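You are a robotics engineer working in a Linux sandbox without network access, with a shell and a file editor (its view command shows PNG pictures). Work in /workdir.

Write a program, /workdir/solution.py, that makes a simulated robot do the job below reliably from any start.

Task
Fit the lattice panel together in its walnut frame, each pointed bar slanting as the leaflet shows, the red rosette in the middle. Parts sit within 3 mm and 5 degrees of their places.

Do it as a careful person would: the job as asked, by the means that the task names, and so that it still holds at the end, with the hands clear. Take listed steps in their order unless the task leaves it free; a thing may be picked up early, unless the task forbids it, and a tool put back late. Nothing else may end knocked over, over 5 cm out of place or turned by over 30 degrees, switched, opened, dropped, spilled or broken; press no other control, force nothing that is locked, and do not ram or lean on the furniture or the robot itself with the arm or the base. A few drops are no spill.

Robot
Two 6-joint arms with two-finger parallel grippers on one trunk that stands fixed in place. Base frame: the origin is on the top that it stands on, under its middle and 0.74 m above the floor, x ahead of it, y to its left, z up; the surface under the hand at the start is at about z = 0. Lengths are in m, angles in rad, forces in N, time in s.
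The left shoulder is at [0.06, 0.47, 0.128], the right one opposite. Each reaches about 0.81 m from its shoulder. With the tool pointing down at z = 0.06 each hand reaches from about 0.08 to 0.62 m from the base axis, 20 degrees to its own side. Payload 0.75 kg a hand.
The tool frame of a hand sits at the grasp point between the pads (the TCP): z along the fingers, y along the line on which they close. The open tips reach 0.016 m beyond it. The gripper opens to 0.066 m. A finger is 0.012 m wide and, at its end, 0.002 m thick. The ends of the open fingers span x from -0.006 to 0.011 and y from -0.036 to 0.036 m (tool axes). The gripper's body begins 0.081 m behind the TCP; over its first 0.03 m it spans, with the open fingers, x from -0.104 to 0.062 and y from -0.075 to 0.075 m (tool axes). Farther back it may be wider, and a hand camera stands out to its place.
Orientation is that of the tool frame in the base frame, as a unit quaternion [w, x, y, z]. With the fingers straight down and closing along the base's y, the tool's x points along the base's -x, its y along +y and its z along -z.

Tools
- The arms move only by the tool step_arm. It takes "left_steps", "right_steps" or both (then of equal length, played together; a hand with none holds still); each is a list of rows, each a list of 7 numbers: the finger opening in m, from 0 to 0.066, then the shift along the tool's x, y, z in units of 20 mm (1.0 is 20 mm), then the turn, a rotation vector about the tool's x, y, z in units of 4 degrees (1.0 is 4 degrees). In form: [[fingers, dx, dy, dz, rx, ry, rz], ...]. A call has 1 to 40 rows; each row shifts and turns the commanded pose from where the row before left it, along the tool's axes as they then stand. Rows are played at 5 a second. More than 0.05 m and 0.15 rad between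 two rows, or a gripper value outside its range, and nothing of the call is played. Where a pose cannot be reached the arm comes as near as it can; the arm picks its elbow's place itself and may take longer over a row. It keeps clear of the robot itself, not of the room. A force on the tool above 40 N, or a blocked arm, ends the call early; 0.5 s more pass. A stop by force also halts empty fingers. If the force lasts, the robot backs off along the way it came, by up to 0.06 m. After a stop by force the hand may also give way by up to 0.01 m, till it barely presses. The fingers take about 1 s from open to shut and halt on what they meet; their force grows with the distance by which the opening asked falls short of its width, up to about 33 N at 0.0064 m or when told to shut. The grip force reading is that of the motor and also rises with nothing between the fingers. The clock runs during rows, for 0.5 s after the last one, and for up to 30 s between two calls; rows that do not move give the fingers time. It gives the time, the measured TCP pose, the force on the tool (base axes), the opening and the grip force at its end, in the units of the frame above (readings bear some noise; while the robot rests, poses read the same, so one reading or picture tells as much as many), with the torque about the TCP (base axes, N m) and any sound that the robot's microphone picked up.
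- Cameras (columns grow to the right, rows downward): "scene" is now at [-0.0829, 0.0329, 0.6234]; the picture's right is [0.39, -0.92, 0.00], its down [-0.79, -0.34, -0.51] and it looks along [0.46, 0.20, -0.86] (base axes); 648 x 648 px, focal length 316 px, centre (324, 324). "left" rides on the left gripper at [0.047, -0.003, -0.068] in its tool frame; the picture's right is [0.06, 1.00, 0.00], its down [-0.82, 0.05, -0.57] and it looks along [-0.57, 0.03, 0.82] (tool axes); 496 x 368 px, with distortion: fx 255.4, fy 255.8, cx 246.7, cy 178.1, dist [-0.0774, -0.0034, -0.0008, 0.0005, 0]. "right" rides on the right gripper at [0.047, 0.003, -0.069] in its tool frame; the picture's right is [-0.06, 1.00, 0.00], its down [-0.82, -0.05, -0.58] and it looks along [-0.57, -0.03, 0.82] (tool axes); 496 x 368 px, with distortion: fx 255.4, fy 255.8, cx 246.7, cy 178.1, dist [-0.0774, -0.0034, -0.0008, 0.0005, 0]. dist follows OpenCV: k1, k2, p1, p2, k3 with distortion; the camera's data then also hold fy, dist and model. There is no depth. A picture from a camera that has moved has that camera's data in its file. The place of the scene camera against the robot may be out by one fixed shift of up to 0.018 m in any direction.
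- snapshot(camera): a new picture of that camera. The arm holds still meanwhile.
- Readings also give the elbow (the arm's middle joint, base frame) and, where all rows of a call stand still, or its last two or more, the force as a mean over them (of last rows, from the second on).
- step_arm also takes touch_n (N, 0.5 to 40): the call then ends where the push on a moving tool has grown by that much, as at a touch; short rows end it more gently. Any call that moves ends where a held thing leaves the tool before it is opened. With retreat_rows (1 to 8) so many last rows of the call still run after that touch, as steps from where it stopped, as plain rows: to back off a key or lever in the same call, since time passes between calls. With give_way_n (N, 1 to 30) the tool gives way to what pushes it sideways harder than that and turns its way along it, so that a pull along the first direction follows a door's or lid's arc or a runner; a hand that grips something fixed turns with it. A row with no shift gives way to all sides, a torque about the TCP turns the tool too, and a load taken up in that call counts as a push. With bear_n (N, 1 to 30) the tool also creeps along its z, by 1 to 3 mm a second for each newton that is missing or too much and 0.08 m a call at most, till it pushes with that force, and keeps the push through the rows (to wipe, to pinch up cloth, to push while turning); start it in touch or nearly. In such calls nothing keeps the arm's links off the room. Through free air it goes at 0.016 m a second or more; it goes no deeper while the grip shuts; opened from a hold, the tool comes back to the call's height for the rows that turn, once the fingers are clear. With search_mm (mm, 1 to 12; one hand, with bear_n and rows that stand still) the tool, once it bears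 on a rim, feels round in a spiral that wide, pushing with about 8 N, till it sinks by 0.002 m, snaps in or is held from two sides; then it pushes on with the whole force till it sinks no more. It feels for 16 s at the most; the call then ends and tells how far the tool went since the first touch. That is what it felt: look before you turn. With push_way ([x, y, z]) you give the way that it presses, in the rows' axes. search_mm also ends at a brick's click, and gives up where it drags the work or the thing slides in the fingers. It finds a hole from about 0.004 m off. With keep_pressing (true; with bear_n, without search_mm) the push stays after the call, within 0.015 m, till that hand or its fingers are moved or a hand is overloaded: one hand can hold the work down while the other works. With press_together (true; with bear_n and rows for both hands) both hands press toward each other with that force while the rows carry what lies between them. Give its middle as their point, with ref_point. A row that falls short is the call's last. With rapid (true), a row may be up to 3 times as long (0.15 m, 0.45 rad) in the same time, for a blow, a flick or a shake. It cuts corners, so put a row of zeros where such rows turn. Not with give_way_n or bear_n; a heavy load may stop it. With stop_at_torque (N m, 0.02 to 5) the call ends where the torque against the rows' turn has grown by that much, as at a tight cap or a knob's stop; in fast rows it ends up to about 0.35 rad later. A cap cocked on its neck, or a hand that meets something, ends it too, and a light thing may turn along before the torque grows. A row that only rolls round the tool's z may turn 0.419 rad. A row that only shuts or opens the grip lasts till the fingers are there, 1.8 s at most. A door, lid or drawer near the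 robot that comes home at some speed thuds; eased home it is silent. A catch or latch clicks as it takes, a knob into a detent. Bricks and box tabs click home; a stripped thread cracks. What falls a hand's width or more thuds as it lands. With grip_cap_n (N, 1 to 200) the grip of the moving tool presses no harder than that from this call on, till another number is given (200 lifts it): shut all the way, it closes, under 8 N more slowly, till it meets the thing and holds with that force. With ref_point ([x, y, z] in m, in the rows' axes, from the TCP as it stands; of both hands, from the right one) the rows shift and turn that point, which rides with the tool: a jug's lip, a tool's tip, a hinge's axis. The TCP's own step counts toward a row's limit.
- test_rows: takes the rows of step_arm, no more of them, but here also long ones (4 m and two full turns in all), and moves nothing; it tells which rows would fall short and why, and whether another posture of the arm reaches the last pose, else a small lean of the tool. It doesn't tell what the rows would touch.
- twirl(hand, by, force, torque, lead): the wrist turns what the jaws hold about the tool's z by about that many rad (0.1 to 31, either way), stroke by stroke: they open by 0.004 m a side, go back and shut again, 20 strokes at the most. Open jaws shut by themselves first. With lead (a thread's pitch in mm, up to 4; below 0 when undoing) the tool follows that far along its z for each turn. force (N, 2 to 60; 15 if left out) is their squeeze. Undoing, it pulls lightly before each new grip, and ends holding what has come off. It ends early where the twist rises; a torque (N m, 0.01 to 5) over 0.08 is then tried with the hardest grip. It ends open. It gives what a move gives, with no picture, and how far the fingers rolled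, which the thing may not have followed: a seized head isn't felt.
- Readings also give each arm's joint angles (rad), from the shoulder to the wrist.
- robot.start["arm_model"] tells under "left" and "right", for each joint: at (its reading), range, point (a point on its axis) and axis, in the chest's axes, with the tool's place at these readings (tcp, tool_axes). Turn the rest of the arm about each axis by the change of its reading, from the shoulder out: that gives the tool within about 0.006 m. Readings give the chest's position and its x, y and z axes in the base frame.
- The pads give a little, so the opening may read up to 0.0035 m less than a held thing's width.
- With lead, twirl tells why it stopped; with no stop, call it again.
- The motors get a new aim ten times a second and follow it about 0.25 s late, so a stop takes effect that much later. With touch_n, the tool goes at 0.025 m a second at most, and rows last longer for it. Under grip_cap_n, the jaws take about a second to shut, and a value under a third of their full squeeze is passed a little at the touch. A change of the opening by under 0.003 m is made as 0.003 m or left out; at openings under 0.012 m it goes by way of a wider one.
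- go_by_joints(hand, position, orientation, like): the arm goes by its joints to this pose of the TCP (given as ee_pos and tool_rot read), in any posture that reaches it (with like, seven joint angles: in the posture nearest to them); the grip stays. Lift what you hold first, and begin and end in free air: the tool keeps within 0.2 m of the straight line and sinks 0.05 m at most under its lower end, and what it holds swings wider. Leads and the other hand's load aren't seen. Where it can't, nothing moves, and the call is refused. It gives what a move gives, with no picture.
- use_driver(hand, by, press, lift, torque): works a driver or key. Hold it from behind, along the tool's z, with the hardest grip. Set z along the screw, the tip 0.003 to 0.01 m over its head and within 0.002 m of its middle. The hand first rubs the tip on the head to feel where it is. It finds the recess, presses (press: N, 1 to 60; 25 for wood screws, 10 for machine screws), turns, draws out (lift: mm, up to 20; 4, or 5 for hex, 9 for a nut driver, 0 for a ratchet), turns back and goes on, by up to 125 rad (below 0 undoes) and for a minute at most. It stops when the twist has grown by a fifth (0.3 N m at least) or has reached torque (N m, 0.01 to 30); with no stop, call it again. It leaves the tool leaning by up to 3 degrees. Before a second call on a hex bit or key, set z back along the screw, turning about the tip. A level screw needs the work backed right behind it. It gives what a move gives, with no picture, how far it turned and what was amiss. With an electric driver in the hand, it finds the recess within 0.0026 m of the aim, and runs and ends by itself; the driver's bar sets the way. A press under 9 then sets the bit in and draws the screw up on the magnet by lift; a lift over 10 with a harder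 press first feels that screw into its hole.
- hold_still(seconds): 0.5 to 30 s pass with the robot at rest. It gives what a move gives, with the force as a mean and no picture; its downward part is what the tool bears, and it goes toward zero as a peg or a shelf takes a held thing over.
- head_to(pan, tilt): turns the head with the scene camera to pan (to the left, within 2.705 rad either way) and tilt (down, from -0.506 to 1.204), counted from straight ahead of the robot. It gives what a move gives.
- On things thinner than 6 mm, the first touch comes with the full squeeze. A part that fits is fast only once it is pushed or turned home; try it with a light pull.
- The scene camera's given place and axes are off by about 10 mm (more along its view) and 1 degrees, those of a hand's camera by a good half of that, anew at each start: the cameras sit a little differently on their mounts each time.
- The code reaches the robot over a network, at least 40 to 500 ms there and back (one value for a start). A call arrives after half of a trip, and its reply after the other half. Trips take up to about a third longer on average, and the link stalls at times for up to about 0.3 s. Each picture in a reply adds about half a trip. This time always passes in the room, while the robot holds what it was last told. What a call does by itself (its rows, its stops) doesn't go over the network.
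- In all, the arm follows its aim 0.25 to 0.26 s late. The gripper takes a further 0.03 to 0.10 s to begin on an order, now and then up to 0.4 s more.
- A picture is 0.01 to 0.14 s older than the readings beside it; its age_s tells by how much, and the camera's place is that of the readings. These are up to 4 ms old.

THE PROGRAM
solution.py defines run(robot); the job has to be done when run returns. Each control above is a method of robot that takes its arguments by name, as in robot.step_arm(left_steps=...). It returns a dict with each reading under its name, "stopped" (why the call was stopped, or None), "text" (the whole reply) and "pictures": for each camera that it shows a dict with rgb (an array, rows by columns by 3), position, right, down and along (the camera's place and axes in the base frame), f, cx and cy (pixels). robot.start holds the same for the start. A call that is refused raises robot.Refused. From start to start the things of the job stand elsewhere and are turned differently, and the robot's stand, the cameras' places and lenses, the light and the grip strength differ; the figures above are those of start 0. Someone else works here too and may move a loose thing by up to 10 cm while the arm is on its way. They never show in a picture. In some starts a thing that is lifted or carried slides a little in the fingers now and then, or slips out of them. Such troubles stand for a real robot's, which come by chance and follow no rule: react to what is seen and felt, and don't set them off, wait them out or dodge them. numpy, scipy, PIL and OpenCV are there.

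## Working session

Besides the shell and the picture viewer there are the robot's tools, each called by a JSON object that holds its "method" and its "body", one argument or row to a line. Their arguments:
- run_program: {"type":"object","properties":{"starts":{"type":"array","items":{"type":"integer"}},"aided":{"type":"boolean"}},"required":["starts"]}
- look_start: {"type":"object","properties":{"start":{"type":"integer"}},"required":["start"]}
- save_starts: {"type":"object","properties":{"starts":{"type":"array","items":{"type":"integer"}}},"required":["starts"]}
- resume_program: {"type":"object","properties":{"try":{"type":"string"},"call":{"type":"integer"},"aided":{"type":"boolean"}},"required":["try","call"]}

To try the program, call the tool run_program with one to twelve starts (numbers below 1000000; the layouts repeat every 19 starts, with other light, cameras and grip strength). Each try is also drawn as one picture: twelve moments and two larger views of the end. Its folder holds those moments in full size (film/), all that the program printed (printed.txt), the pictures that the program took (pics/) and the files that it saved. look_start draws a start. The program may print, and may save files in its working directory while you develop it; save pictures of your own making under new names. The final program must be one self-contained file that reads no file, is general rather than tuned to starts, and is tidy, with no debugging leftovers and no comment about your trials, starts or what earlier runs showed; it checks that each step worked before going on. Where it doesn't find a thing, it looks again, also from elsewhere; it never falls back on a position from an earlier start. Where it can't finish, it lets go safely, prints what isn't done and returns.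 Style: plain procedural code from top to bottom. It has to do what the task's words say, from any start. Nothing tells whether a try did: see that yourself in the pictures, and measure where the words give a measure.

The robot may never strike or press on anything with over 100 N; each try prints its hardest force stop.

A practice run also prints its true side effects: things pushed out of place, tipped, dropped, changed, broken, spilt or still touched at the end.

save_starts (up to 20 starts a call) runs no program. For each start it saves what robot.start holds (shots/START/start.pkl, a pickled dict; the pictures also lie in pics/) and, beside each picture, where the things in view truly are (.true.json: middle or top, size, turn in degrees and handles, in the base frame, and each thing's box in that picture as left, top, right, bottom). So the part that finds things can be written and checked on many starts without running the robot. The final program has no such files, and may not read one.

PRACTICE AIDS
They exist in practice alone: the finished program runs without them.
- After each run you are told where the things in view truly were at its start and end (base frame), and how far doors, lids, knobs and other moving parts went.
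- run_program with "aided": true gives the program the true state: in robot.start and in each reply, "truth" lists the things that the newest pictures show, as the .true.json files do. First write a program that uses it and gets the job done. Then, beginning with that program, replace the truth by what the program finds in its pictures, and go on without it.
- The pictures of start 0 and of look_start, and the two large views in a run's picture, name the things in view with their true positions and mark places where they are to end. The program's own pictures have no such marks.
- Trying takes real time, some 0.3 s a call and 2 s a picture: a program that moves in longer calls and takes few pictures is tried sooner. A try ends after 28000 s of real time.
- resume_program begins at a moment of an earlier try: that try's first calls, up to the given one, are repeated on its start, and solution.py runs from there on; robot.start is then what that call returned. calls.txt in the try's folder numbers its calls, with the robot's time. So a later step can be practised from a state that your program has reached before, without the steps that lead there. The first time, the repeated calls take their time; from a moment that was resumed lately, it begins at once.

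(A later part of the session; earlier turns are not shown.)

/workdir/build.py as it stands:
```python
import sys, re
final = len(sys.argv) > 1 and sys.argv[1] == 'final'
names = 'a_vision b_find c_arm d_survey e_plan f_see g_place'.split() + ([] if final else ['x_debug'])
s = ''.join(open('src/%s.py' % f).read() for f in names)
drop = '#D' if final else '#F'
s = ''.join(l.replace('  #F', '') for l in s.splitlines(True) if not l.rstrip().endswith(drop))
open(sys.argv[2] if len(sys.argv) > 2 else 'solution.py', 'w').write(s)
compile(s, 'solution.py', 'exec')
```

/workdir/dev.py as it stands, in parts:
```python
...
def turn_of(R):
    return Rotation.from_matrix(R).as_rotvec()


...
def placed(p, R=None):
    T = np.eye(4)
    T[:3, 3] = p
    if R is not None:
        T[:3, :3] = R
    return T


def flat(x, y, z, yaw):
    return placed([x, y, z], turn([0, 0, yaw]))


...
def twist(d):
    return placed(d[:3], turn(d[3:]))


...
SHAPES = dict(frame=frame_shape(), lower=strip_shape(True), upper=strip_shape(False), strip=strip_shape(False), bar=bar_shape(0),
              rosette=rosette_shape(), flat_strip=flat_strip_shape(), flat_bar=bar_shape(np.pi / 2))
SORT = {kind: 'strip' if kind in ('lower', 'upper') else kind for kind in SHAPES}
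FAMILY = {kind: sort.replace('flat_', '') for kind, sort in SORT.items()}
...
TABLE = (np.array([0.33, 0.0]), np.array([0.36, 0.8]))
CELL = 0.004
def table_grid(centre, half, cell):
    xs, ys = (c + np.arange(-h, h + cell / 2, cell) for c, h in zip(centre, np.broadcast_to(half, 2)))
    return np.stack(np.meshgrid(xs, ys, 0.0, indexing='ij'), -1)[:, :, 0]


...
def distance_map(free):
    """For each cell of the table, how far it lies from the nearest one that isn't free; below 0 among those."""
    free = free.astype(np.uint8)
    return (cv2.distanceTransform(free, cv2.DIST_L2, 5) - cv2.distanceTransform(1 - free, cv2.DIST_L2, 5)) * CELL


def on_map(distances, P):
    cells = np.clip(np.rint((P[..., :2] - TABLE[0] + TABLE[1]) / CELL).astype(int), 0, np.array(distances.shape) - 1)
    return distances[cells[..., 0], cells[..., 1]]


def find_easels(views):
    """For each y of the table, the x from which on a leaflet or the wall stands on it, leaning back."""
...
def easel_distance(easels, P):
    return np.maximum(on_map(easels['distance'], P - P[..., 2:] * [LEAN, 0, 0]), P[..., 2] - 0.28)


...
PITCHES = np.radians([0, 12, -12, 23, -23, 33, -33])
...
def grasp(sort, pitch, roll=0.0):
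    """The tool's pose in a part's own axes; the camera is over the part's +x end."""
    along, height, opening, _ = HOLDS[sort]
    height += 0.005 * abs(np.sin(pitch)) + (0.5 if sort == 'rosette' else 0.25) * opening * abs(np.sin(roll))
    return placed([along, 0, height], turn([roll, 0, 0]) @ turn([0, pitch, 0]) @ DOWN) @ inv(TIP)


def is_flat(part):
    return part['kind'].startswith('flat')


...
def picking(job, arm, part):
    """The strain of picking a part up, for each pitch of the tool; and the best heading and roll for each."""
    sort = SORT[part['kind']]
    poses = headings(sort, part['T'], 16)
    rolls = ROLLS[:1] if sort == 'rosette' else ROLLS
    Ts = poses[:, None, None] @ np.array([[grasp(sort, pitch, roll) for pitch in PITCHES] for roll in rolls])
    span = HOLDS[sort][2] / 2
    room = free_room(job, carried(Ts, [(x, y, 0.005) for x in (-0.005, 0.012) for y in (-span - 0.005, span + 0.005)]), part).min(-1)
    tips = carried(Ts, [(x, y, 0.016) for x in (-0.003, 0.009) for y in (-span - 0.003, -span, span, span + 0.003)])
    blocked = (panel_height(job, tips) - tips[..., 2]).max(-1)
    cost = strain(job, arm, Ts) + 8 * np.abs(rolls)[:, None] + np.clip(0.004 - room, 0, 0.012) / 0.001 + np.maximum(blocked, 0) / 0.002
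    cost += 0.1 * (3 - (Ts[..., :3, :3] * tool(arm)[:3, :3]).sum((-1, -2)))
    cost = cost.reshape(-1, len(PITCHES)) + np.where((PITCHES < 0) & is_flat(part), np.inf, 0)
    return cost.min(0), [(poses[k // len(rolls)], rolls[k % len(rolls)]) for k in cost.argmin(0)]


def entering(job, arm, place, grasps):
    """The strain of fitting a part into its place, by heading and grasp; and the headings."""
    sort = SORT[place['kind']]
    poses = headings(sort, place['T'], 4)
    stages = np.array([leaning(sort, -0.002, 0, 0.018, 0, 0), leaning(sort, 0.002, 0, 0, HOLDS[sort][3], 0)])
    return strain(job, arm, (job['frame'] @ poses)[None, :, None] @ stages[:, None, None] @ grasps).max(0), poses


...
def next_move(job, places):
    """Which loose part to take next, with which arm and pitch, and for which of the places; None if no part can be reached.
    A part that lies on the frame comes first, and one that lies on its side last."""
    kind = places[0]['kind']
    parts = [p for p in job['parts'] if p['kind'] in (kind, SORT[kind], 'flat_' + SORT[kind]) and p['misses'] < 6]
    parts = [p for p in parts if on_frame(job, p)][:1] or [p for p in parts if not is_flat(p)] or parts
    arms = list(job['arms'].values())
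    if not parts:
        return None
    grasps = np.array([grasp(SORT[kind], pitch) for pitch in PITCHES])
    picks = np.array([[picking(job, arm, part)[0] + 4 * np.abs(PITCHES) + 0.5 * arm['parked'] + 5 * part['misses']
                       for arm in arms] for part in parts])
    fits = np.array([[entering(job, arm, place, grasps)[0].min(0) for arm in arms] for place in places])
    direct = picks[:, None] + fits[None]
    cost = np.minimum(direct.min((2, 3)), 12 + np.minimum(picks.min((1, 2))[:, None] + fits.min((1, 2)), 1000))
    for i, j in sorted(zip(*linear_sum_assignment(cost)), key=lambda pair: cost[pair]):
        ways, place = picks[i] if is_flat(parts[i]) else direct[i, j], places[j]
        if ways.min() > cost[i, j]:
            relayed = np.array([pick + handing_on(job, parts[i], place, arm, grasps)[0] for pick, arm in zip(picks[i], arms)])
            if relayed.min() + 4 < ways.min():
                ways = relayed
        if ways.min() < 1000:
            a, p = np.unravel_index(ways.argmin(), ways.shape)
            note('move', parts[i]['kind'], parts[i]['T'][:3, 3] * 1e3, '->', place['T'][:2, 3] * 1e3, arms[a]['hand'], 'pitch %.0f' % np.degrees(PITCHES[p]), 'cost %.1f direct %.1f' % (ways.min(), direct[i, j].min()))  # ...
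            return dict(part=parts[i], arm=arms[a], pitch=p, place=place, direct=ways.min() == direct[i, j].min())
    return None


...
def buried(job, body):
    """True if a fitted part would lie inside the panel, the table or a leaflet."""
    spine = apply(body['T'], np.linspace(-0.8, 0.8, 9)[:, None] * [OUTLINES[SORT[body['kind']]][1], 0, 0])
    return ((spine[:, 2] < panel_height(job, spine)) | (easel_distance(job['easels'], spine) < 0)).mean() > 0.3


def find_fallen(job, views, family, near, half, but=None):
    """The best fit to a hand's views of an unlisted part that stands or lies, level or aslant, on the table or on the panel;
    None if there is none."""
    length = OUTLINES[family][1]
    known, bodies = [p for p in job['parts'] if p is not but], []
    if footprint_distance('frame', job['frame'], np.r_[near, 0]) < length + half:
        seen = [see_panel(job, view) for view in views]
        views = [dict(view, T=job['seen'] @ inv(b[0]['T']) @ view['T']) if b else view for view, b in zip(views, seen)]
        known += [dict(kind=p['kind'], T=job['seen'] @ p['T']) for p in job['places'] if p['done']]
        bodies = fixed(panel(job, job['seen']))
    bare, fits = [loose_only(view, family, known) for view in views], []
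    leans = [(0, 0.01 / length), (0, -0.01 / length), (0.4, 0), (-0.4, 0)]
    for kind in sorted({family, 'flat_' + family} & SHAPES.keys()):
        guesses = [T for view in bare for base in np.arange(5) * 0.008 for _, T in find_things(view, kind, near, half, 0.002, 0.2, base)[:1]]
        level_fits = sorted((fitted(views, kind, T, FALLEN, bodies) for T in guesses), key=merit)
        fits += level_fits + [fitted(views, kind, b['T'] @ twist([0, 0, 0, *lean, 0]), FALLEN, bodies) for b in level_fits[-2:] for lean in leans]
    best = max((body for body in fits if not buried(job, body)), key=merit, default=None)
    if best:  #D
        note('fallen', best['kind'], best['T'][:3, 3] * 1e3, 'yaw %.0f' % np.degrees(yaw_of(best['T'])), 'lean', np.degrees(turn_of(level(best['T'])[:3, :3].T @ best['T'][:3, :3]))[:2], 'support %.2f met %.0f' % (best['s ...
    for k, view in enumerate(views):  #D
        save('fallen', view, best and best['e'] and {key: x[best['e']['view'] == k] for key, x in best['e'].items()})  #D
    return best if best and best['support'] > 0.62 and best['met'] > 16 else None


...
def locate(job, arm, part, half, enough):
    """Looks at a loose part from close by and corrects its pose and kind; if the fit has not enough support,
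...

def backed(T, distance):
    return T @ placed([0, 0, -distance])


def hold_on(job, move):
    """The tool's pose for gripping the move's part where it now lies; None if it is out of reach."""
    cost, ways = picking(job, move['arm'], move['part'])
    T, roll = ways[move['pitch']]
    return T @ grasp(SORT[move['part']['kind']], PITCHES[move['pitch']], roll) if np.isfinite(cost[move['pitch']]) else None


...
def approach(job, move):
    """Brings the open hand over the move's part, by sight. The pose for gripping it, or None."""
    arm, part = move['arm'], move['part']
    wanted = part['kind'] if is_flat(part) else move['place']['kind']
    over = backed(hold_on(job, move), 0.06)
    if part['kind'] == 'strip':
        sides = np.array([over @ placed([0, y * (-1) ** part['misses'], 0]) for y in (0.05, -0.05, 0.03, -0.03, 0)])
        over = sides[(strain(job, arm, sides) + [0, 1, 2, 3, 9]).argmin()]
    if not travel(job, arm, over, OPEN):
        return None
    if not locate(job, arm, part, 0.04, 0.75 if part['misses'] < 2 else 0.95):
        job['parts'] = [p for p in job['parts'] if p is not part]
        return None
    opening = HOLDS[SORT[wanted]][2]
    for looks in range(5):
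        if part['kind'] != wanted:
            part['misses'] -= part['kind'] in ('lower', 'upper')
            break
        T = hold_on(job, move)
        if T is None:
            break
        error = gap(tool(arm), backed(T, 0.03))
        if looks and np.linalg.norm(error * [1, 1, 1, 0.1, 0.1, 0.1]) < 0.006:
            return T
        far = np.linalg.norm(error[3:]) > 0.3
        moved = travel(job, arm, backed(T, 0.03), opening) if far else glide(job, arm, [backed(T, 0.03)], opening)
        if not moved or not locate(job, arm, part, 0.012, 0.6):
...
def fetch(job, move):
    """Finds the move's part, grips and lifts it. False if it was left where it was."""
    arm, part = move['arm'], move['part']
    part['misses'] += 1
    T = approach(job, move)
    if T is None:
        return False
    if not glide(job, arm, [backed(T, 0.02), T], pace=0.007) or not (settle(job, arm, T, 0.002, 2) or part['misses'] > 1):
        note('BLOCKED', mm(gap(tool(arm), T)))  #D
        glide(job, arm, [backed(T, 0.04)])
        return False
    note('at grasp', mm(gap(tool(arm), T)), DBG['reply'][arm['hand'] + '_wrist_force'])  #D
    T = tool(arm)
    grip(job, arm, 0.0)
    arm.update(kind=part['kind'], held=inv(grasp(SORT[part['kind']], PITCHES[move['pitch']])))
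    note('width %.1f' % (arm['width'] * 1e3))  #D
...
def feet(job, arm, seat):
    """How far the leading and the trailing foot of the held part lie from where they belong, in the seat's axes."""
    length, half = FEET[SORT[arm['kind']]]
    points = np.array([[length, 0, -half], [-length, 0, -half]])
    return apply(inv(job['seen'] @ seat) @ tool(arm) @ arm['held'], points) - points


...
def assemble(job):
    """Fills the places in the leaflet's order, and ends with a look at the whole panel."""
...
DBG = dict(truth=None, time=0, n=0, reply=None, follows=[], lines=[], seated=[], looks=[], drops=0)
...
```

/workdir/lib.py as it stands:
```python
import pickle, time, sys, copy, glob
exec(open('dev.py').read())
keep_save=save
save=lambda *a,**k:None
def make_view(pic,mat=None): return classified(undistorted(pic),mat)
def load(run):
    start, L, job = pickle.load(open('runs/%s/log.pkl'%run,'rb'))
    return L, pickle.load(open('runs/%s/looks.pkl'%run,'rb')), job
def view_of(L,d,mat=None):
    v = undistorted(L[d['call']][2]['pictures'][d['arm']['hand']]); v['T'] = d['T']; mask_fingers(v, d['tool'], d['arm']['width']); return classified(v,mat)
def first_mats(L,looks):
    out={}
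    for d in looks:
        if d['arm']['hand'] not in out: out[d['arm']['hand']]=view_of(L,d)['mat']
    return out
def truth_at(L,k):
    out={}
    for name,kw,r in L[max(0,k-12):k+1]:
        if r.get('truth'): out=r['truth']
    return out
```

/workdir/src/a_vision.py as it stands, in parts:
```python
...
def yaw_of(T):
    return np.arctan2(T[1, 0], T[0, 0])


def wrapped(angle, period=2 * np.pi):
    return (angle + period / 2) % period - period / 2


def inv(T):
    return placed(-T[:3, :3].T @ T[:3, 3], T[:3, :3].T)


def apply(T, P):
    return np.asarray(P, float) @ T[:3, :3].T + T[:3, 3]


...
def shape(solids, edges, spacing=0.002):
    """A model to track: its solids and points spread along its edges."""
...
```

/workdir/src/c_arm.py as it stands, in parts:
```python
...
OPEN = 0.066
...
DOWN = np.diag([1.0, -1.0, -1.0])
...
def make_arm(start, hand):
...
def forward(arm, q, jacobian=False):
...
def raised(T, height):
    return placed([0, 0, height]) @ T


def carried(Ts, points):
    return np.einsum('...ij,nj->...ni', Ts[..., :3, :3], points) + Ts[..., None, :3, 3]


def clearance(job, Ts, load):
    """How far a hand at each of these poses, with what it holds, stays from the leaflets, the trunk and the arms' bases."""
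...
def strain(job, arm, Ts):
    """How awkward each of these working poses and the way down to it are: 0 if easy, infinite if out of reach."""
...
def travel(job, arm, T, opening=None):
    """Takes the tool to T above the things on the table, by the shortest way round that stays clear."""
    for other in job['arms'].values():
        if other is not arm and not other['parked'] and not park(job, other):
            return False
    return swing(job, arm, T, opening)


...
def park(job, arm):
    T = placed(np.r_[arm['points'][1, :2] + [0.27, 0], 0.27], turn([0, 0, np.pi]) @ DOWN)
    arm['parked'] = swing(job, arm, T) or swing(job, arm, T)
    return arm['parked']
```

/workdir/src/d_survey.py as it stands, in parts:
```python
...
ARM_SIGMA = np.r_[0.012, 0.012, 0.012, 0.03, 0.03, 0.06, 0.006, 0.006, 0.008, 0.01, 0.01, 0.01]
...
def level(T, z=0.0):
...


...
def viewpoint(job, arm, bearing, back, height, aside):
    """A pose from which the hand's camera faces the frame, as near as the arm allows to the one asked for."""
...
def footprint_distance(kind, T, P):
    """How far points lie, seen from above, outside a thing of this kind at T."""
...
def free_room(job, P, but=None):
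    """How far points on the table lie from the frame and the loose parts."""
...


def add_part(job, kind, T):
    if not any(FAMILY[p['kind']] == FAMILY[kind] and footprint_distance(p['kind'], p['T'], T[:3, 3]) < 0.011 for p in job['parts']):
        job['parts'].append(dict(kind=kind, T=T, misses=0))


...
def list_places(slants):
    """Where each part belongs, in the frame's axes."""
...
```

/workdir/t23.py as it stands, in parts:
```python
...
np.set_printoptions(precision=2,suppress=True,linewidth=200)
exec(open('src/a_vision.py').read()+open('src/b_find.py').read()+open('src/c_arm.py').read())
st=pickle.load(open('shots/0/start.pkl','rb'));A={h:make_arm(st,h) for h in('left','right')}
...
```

View /workdir/v/m.png

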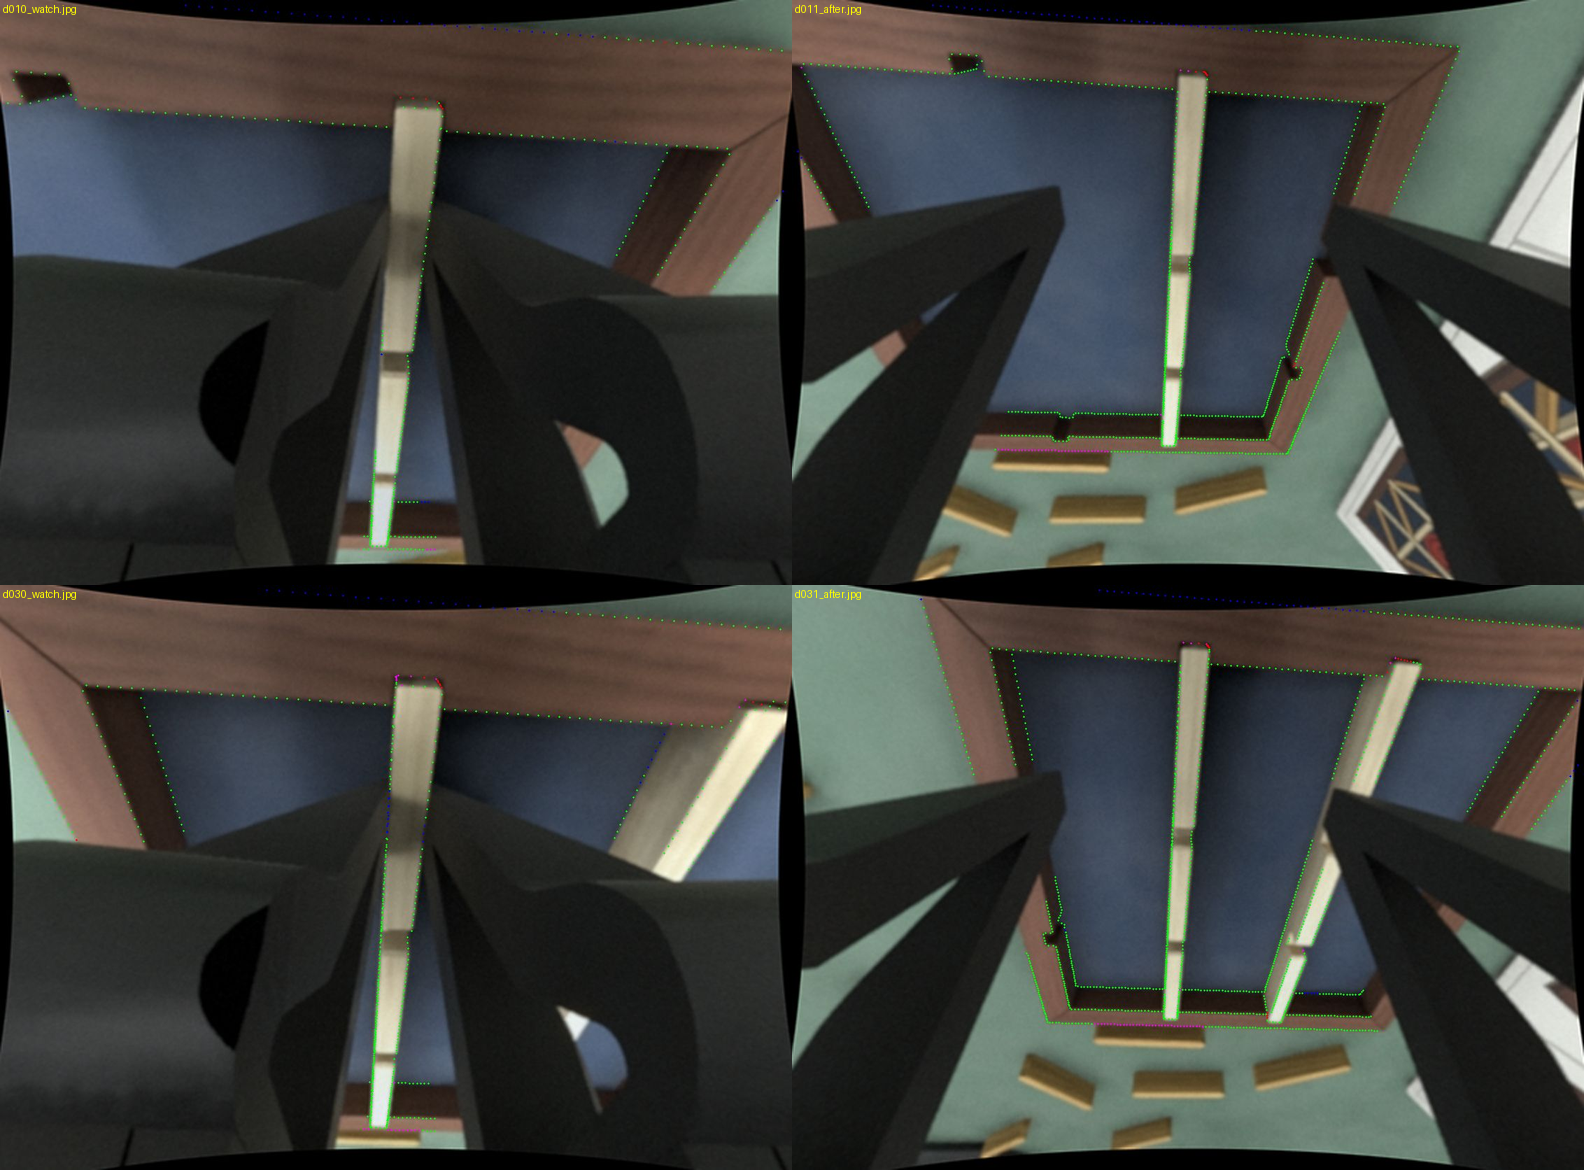

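```bash
cd /workdir; python3 - <<'E'
def sub(p,a,b,n=1):
    s=open(p).read(); assert s.count(a)>=1,(p,a); open(p,'w').write(s.replace(a,b))
sub('src/d_survey.py',"dict(kind=kind, T=T, misses=0)","dict(kind=kind, T=T, tried=[])")
sub('src/e_plan.py',"p['misses'] < 6]","len(p['tried']) < 6]")
sub('src/e_plan.py',"""    picks = np.array([[picking(job, arm, part)[0] + 4 * np.abs(PITCHES) + 0.5 * arm['parked'] + 5 * part['misses']
                       for arm in arms] for part in parts])
""","""    picks = np.array([[picking(job, arm, part)[0] + 4 * np.abs(PITCHES) + 0.5 * arm['parked'] for arm in arms] for part in parts])
    for pick, part in zip(picks, parts):
        for hand, pitch in part['tried']:
            pick += 3
            pick[list(job['arms']).index(hand)] += 2 + 4 * (PITCHES == PITCHES[pitch])
""")
sub('src/e_plan.py',"""    cost = strain(job, arm, Ts) + 8 * np.abs(rolls)[:, None] + np.clip(0.004 - room, 0, 0.012) / 0.001 + np.maximum(blocked, 0) / 0.002
""","""    cost = strain(job, arm, np.stack([Ts, backed(Ts, 0.03)])).max(0) + 8 * np.abs(rolls)[:, None]
    cost += np.clip(0.004 - room, 0, 0.012) / 0.001 + np.maximum(blocked, 0) / 0.002
""")
sub('src/g_place.py','''def backed(T, distance):
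    return T @ placed([0, 0, -distance])


''','')
sub('src/c_arm.py','''def carried(Ts, points):''','''def backed(T, distance):
    return T @ placed([0, 0, -distance])


def carried(Ts, points):''')
sub('src/g_place.py',"""    over = backed(hold_on(job, move), 0.06)
    if part['kind'] == 'strip':
        sides = np.array([over @ placed([0, y * (-1) ** part['misses'], 0]) for y in (0.05, -0.05, 0.03, -0.03, 0)])
        over = sides[(strain(job, arm, sides) + [0, 1, 2, 3, 9]).argmin()]
    if not travel(job, arm, over, OPEN):
        return None
    if not locate(job, arm, part, 0.04, 0.75 if part['misses'] < 2 else 0.95):
""","""    over = backed(hold_on(job, move), 0.03)
    sides = np.array([0.05, -0.05, 0.03, -0.03, 0] if part['kind'] == 'strip' else [0]) * (-1) ** len(part['tried'])
    stands = np.array([T @ placed([0, y, 0]) for y in sides for T in (backed(over, 0.03), raised(over, 0.03))])
    if not travel(job, arm, stands[(strain(job, arm, stands) + 0.1 * np.arange(len(stands)) ** 2).argmin()], OPEN):
        return None
    if not locate(job, arm, part, 0.04, 0.75 if len(part['tried']) < 2 else 0.95):
""")
sub('src/g_place.py',"""            part['misses'] -= part['kind'] in ('lower', 'upper')
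            break
""","""            part['tried'].pop()
            break
""")
sub('src/g_place.py',"part['misses'] += 1","part['tried'].append((arm['hand'], move['pitch']))")
sub('src/g_place.py',"part['misses'] > 1","len(part['tried']) > 1")
sub('src/f_see.py','''def find_fallen(''','''def righted(body):
    """A fitted strip or bar that has rolled far over, told anew as the standing or flat one that it is."""
    family, rolls = FAMILY[body['kind']], round(np.arctan2(body['T'][2, 1], body['T'][2, 2]) / (np.pi / 2))
    if family == 'rosette' or rolls == 0:
        return body
    return dict(body, kind='flat_' + family if is_flat(body) == (rolls % 2 == 0) else family, T=body['T'] @ twist([0, 0, 0, -rolls * np.pi / 2, 0, 0]))


def find_fallen(''')
sub('src/f_see.py',"best = max((body for body in fits if not buried(job, body)), key=merit, default=None)","best = max((righted(body) for body in fits if not buried(job, body)), key=merit, default=None)")
E
grep -n misses src/[a-g]*.py; python3 build.py dbg dev.py
python3 - <<'E'
exec(open('/workdir/dev.py').read())
for a in (80,100,-80,170,30):
    b=righted(dict(kind='strip',T=flat(0,0,0,0.5)@twist([0,0,0,np.radians(a),0,0]))); print(a,b['kind'],np.degrees(turn_of(level(b['T'])[:3,:3].T@b['T'][:3,:3])))
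E
for d in runs/*/; do [ -f $d/looks.pkl ] && echo -n "$(basename $d) "; done; du -sh runs; df -h . | tail -1
```

```text
80 flat_strip [-10.  -0.   0.]
100 flat_strip [10.  0.  0.]
-80 flat_strip [10.  0.  0.]
170 strip [-10.  -0.   0.]
30 strip [30.  0.  0.]
017_start200 017_start201 017_start202 017_start203 017_start204 017_start205 017_start206 017_start207 021_start206 021_start208 021_start210 021_start212 021_start213 021_start308 021_start314 021_start323 021_start329 021_start335 7.4G	runs
/dev/vda        252G   10G   72G  13% /
```

```bash
cd /workdir; python3 - <<'E'
def sub(p,a,b,n=1):
    s=open(p).read(); assert s.count(a)>=1,(p,a); open(p,'w').write(s.replace(a,b))
sub('src/g_place.py',"""        if part['kind'] != wanted:
            part['tried'].pop()
            break
""","""        if part['kind'] != wanted:
            part['tried'] = [] if part['kind'] in ('lower', 'upper') else part['tried']
            break
""")
E
python3 build.py dbg dev.py; ls shots | tr '\n' ' '; ls shots/300 shots/300/pics; python3 -c "
import json;d=json.load(open('shots/300/pics/000_scene.true.json'));print(json.dumps(d)[:2500])"
```

```text
0 1 10 11 12 13 14 15 16 17 18 2 3 300 301 302 303 304 305 306 307 308 309 310 311 312 313 314 315 316 317 318 319 320 321 322 323 324 325 326 327 328 329 330 331 332 333 334 335 336 337 338 339 340 341 342 343 344 345 346 347 348 349 350 351 352 353 354 355 356 357 358 359 4 5 6 7 8 9 shots/300:
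pics
start.pkl

shots/300/pics:
000_left.json
000_left.png
000_left.true.json
000_right.json
000_right.png
000_right.true.json
000_scene.json
000_scene.png
000_scene.true.json
{"time_s": 0.0, "things": [{"name": "walnut lattice frame", "centre": [0.359, 0.156, 0.011], "size": [0.216, 0.216, 0.022], "yaw": -81.0, "tilt": 0, "foot_top_z": [0.0, 0.022], "box": [256, 248, 351, 326]}, {"name": "notched maple strip", "centre": [0.107, 0.151, 0.009], "size": [0.193, 0.008, 0.018], "yaw": -121.0, "tilt": 0, "foot_top_z": [0.0, 0.018], "box": [249, 350, 315, 416]}, {"name": "notched maple strip", "centre": [0.36, 0.356, 0.009], "size": [0.193, 0.008, 0.018], "yaw": 9.0, "tilt": 180, "foot_top_z": [0.0, 0.018], "box": [220, 242, 241, 305]}, {"name": "notched maple strip", "centre": [0.35, 0.307, 0.009], "size": [0.193, 0.008, 0.018], "yaw": 4.0, "tilt": 0, "foot_top_z": [0.0, 0.018], "box": [235, 247, 260, 312]}, {"name": "notched maple strip", "centre": [0.366, 0.434, 0.009], "size": [0.193, 0.008, 0.018], "yaw": 1.0, "tilt": 180, "foot_top_z": [0.0, 0.018], "box": [186, 236, 220, 297]}, {"name": "pointed oak bar", "centre": [0.372, -0.027, 0.009], "size": [0.078, 0.008, 0.018], "yaw": 171.0, "tilt": 0, "foot_top_z": [0.0, 0.018], "box": [376, 280, 388, 308]}, {"name": "pointed oak bar", "centre": [0.372, -0.306, 0.009], "size": [0.078, 0.008, 0.018], "yaw": 25.0, "tilt": 0, "foot_top_z": [0.0, 0.018], "box": [491, 300, 513, 331]}, {"name": "pointed oak bar", "centre": [0.483, -0.143, 0.009], "size": [0.078, 0.008, 0.018], "yaw": 141.0, "tilt": 0, "foot_top_z": [0.0, 0.018], "box": [421, 257, 443, 277]}, {"name": "pointed oak bar", "centre": [0.271, -0.17, 0.009], "size": [0.078, 0.008, 0.018], "yaw": -127.0, "tilt": 0, "foot_top_z": [0.0, 0.018], "box": [425, 329, 456, 356]}, {"name":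 "pointed oak bar", "centre": [0.102, 0.006, 0.009], "size": [0.078, 0.008, 0.018], "yaw": 146.0, "tilt": 0, "foot_top_z": [0.0, 0.018], "box": [335, 385, 362, 414]}, {"name": "pointed oak bar", "centre": [0.086, -0.133, 0.009], "size": [0.078, 0.008, 0.018], "yaw": 163.0, "tilt": 0, "foot_top_z": [0.0, 0.018], "box": [408, 404, 427, 441]}, {"name": "pointed oak bar", "centre": [0.198, 0.053, 0.009], "size": [0.078, 0.008, 0.018], "yaw": -110.0, "tilt": 0, "foot_top_z": [0.0, 0.018], "box": [320, 341, 350, 363]}, {"name": "pointed oak bar", "centre": [0.256, -0.245, 0.009], "size": [0.078, 0.008, 0.018], "yaw": 7.0, "tilt": 0, "foot_top_z": [0.0, 0.018], "box": [470, 337, 482, 373]}, {"name": "red rosette", "centre": [0.217, 0.463, 0.013], "size": [0.055, 0.055, 0.026], "yaw": -85.0, "tilt": 0, "foot_top_z": [0.0, 0.026], "box": [152, 298, 180, 322]}, {"nam
```

```bash
cd /workdir; cat > ksim.py <<'E'
# kinematic dry run of the planner on the true layouts, with random calibration errors and random displacements
import json, collections
exec(open('lib.py').read())
EV=collections.Counter(); LINES=[]
def note(*a):
    LINES.append(' '.join(map(str,a)))
    if a[0] in ('SET DOWN','LOST','HAND OVER','BLOCKED'): EV[a[0]]+=1
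sabotage=lambda *a:False
DBG.update(reply={'left_wrist_force':0,'right_wrist_force':0},held=(None,''),panel=(None,''))
def follow(job,arm,path,opening=None):
    arm['opening']=arm['opening'] if opening is None else opening; arm['parked']=False
    P=np.array(path)-arm['errors'][:6]
    room=np.minimum(P-arm['limits'][:,0],arm['limits'][:,1]-P)
    who='<'.join(sys._getframe(i).f_code.co_name for i in (1,2,3))
    if room.min()<0: EV['limit j%d %s'%(room.min(0).argmin(),who)]+=1
    Ts=np.array([forward(arm,q) for q in path]); c=clearance(job,Ts,arm['load']).min()
    if c<0: EV['clear %s'%who]+=1; LINES.append('CLEAR %.3f %s'%(c,who))
    EV['rows']+=len(path)
    arm['read']=P[-1]; return True
def wrap(name):
    f=globals()[name]
    def g(*a,**k):
        r=f(*a,**k)
        if not r: EV['fail %s<%s'%(name,sys._getframe(1).f_code.co_name)]+=1; LINES.append('FAIL %s<%s'%(name,sys._getframe(1).f_code.co_name))
        return r
    globals()[name]=g
wrap('travel'); wrap('glide'); wrap('park')
def grip(job,arm,opening,rows=1):
    arm['opening']=opening; arm['width']=opening or dict(strip=.007,bar=.007,rosette=.053)[SORT[CUR['kind']]]
look=lambda job,arm:{}
CUR={}; KINDS={}
def locate(job,arm,part,half,enough):
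    if part['kind']=='strip': part['kind']=part['true']
    CUR['kind']=part['kind']; return True
def see_held(arm,view,sigma,others=()):
    arm['load']=apply(arm['held'],SHAPES[arm['kind']]['points'][::25]); return True
watch=lambda job,arm,seat:feet(job,arm,seat)
see_panel=lambda *a:[1]
seated=lambda *a:1
def inspect(job):
    arm = min(job['arms'].values(), key=lambda arm: abs(arm['points'][1, 1] - job['frame'][1, 3]))
    for bearing in (-1.4, 0, 1.4): travel(job, arm, viewpoint(job, arm, bearing, 0.11, 0.12, 0), OPEN)
def search(job,family,effort): EV['search']+=1
def sim(start,seed,shake):
    EV.clear(); LINES.clear(); rng=np.random.default_rng(seed)
    S=pickle.load(open('shots/%d/start.pkl'%start,'rb'))
    things=[]
    for c in ('scene','left','right'):
        for t in json.load(open('shots/%d/pics/000_%s.true.json'%(start,c)))['things']:
            if not any(t['centre']==u['centre'] for u in things): things.append(t)
    view=make_view(S['pictures']['scene'])
    job=dict(arms={h:make_arm(S,h) for h in ('left','right')},easels=find_easels([view]),places=[],parts=[])
    for arm in job['arms'].values(): park(job,arm)
    for arm in job['arms'].values(): arm['errors']=rng.normal(size=12)*ARM_SIGMA
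    fr=[t for t in things if 'lattice frame' in t['name']][0]
    job['frame']=flat(*fr['centre'][:2],0,wrapped(np.radians(fr['yaw']),np.pi/2))
    for t in things:
        kind={'notched maple strip':'strip','pointed oak bar':'bar','red rosette':'rosette'}.get(t['name'])
        if kind: job['parts'].append(dict(kind=kind,true='lower' if t['tilt']==0 else 'upper',T=flat(*t['centre'],np.radians(t['yaw'])),tried=[]))
    if len(job['parts'])!=13: return print(start,'only',len(job['parts']))
    grid=table_grid(*TABLE,CELL); free=np.ones(grid.shape[:2],bool)
    for t in things:
        if not any(w in t['name'] for w in ('lattice frame','notched maple strip','pointed oak bar','red rosette','mat')):
            free&=~(np.abs(apply(inv(flat(*t['centre'][:2],0,np.radians(t['yaw']))),grid)[...,:2])<np.array(t['size'][:2])/2).all(-1)
    job['clutter']=distance_map(free)
    moved=''
    for _ in range(shake):
        for _ in range(100):
            a=rng.uniform(0,7); D=placed([*(rng.uniform(0.04,0.1)*np.array([np.cos(a),np.sin(a)])),0]); spin=flat(0,0,0,rng.normal()*0.2)
            if rng.random()<0.4:
                T=D@job['frame']@spin; P=apply(T,SHAPES['frame']['points'])
                ok=min(footprint_distance(p['kind'],p['T'],P).min() for p in job['parts'])>0.005 and easel_distance(job['easels'],P).min()>0.01 and on_map(job['clutter'],P).min()>0.005 and np.hypot(*P.T[:2]).min()>0.08
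                if ok: job['frame']=T; moved+='F'; break
            else:
                p=job['parts'][rng.integers(13)]; T=D@p['T']@spin; P=apply(T,SHAPES[p['kind']]['points'])
                ok=free_room(job,P,p).min()>0.005 and easel_distance(job['easels'],P).min()>0.01 and on_map(job['clutter'],P).min()>0.005 and np.hypot(*P.T[:2]).min()>0.06 and min(np.linalg.norm(P[:,:2]-a['points'][1,:2],axis=1).min() for a in job['arms'].values())>0.08 and P[:,0].min()>0.03
                if ok: p['T']=T; moved+='p'; break
    job['seen']=job['frame']; job['home']=job['frame'][:2,3]
    job['places']=list_places(np.array([[1,1,-1],[-1,0,-1],[-1,1,1]]) if seed%2==0 else rng.choice([-1,1],(3,3)))
    assemble(job)
    ok=all(p['done'] for p in job['places'])
    print(start,seed,moved,'OK' if ok else 'FAILED %s frame %s left %s'%([(p['kind'],*(p['T'][:2,3]*1e3).round()) for p in job['places'] if not p['done']],job['frame'][:2,3]*1e3,[(p['kind'],*(p['T'][:2,3]*1e3).round().tolist(),round(np.degrees(yaw_of(p['T'])))) for p in job['parts']]),dict(EV),flush=True)
    return job
if __name__=='__main__':
    lo,hi,shake=map(int,sys.argv[1:4])
    for s in range(lo,hi): sim(s,s+1000*shake,shake)
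E
time (OMP_NUM_THREADS=1 python3 ksim.py 300 330 0 > ka.out 2>&1 & OMP_NUM_THREADS=1 python3 ksim.py 330 360 0 > kb.out 2>&1; wait); cat ka.out kb.out | cut -c1-330
```

```text
300 300  OK {'rows': 1880, 'SET DOWN': 2}
301 301  OK {'rows': 1633}
302 302  OK {'rows': 1773, 'SET DOWN': 2}
303 303  OK {'rows': 1607}
304 304  OK {'rows': 1853, 'SET DOWN': 2}
305 305  OK {'rows': 1907, 'SET DOWN': 2}
306 306  OK {'rows': 1719, 'SET DOWN': 1}
307 307  OK {'rows': 1681, 'SET DOWN': 1}
308 308  OK {'rows': 1704, 'SET DOWN': 1}
309 309  OK {'rows': 1671}
310 310  OK {'rows': 1654}
311 311  OK {'rows': 1681}
312 312  FAILED [('bar', np.float64(64.0), np.float64(0.0))] frame [346.  61.] left [('bar', 462.0, -121.0, 96)] {'rows': 1475, 'search': 4}
313 313  OK {'rows': 1664, 'SET DOWN': 1}
314 314  OK {'rows': 1644}
315 315  OK {'rows': 1881, 'SET DOWN': 2}
316 316  OK {'rows': 1728}
317 317  OK {'rows': 1658, 'SET DOWN': 1}
318 318  OK {'rows': 1677}
319 319  OK {'rows': 1805, 'SET DOWN': 1}
320 320  OK {'rows': 1585}
321 321  OK {'rows': 1672, 'SET DOWN': 1}
322 322  OK {'rows': 1624}
323 323  OK {'rows': 1992, 'SET DOWN': 3}
324 324  OK {'rows': 1767, 'SET DOWN': 1}
325 325  OK {'rows': 1707, 'SET DOWN': 1}
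326 326  OK {'rows': 1677, 'SET DOWN': 1}
327 327  OK {'rows': 1717, 'SET DOWN': 1}
328 328  OK {'rows': 1695}
329 329  OK {'rows': 1728, 'SET DOWN': 1}
330 330  OK {'rows': 1680}
331 331  OK {'rows': 1774, 'SET DOWN': 1}
332 332  OK {'rows': 1685, 'SET DOWN': 1}
333 333  OK {'rows': 1619}
334 334  OK {'rows': 1762}
335 335  OK {'rows': 1731}
336 336  OK {'rows': 1632}
337 337  OK {'rows': 1661}
338 338  OK {'rows': 1884, 'SET DOWN': 2}
339 339  OK {'rows': 1655}
340 340  OK {'rows': 1784, 'SET DOWN': 2}
341 341  OK {'rows': 1637}
342 342  OK {'rows': 1812, 'SET DOWN': 2}
343 343  OK {'rows': 1865, 'SET DOWN': 2}
344 344  OK {'rows': 1758, 'SET DOWN': 1}
345 345  OK {'rows': 1576}
346 346  OK {'rows': 1774, 'SET DOWN': 1}
347 347  OK {'rows': 1724}
348 348  OK {'rows': 1642}
349 349  OK {'rows': 1706, 'SET DOWN': 1}
350 350  OK {'rows': 1694}
351 351  OK {'rows': 1689, 'SET DOWN': 1}
352 352  OK {'rows': 1605}
353 353  OK {'rows': 1684}
354 354  OK {'rows': 1716}
355 355  OK {'rows': 1653}
356 356  OK {'rows': 1690}
357 357  OK {'rows': 1903, 'SET DOWN': 2}
358 358  OK {'rows': 1582}
359 359  OK {'rows': 1731, 'SET DOWN': 2}
real	2m41.040s
user	4m34.828s
sys	0m4.833s
```

```bash
cd /workdir; cat > t47.py <<'E'
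exec(open('ksim.py').read().split("if __name__")[0])
job=sim(312,312,0)
print([l for l in LINES if l.startswith('move')])
p=job['parts'][0]
print(easel_distance(job['easels'],apply(p['T'],[(-.04,0,0),(0,0,0),(.04,0,0)])))
print(dict(zip((job['easels']['y'][::10]*1e3).round(),(job['easels']['x'][::10]*1e3).round())))
for h,arm in job['arms'].items(): print(h,picking(job,arm,p)[0], entering(job,arm,[q for q in job['places'] if not q['done']][0],np.array([grasp('bar',x) for x in PITCHES]))[0])
E
python3 t47.py | sed 's/np.float64//g'; (OMP_NUM_THREADS=1 python3 ksim.py 300 330 2 > ka.out 2>&1 & OMP_NUM_THREADS=1 python3 ksim.py 330 360 2 > kb.out 2>&1; wait); cat ka.out kb.out | sed 's/np.float64//g' | grep -e FAIL -e fail -e limit -e clear -e Error -e LOST | cut -c1-330
```

```text
312 312  FAILED [('bar', (64.0), (0.0))] frame [346.  61.] left [('bar', 462.0, -121.0, 96)] {'rows': 1475, 'search': 4}
['move strip [330. 345.   9.] -> [32.  0.] left pitch 0 cost 0.5 direct 0.5', 'move strip [332. 303.   9.] -> [32.  0.] left pitch 0 cost 0.0 direct 0.0', 'move strip [436. 396.   9.] -> [-32.   0.] left pitch 0 cost 0.0 direct 0.0', 'move strip [307. 235.   9.] -> [32.  0.] left pitch 0 cost 0.2 direct 0.2', 'move upper [330. 345.   9.] -> [  0. -32.] left pitch 0 cost 0.2 direct 0.2', 'move upper [332. 303.   9.] -> [ 0. 32.] left pitch 0 cost 0.0 direct 0.0', 'move rosette [374. 473.  13.] -> [0. 0.] left pitch 0 cost 0.1 direct 0.1', 'move bar [177. 142.   9.] -> [64. 64.] left pitch 0 cost 0.1 direct 0.1', 'move bar [ 378. -326.    9.] -> [  0. -64.] right pitch 12 cost 1.4 direct 1.4', 'move bar [ 268. -244.    9.] -> [-64. -64.] right pitch 0 cost 0.0 direct 0.0', 'move bar [ 121. -165.    9.] -> [ 64. -64.] right pitch 23 cost 1.7 direct 1.7', 'move bar [248. -80.   9.]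 -> [ 0. 64.] left pitch 0 cost 2.9 direct 2.9', 'move bar [ 416. -224.    9.] -> [-64.   0.] right pitch 23 cost 3.3 direct 3.3', 'move bar [ 128. -296.    9.] -> [-64.  64.] right pitch 23 cost 4.2 direct 4.2']
[0. 0. 0.]
{(-800.0): (302.0), (-760.0): (498.0), (-720.0): (498.0), (-680.0): (498.0), (-640.0): (498.0), (-600.0): (498.0), (-560.0): (690.0), (-520.0): (690.0), (-480.0): (690.0), (-440.0): (690.0), (-400.0): (690.0), (-360.0): (690.0), (-320.0): (690.0), (-280.0): (690.0), (-240.0): (690.0), (-200.0): (650.0), (-160.0): (490.0), (-120.0): (474.0), (-80.0): (494.0), (-40.0): (498.0), (0.0): (502.0), (40.0): (502.0), (80.0): (506.0), (120.0): (510.0), (160.0): (514.0), (200.0): (514.0), (240.0): (530.0), (280.0): (690.0), (320.0): (690.0), (360.0): (690.0), (400.0): (690.0), (440.0): (690.0), (480.0): (690.0), (520.0): (690.0), (560.0): (690.0), (600.0): (690.0), (640.0): (690.0), (680.0): (690.0), (720.0): (690.0), (760.0): (690.0), (800.0): (690.0)}
left [inf inf inf inf inf inf inf] [[inf inf inf inf inf inf inf]
 [0.5 0.  inf 0.  inf inf inf]]
right [inf inf inf inf inf inf inf] [[inf inf inf inf inf inf inf]
 [inf inf inf inf inf inf inf]]
304 2304 pp FAILED [('bar', (64.0), (64.0))] frame [337. 203.] left [('bar', 67.0, 73.0, -80)] {'rows': 1724, 'SET DOWN': 2, 'search': 4}
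312 2312 pp FAILED [('bar', (64.0), (0.0))] frame [346.  61.] left [('bar', 462.0, -121.0, 96)] {'rows': 1471, 'search': 4}
339 2339 pp FAILED [('bar', (64.0), (0.0))] frame [365.  39.] left [('bar', 60.0, -54.0, 68)] {'rows': 1523, 'SET DOWN': 1, 'search': 4}
```

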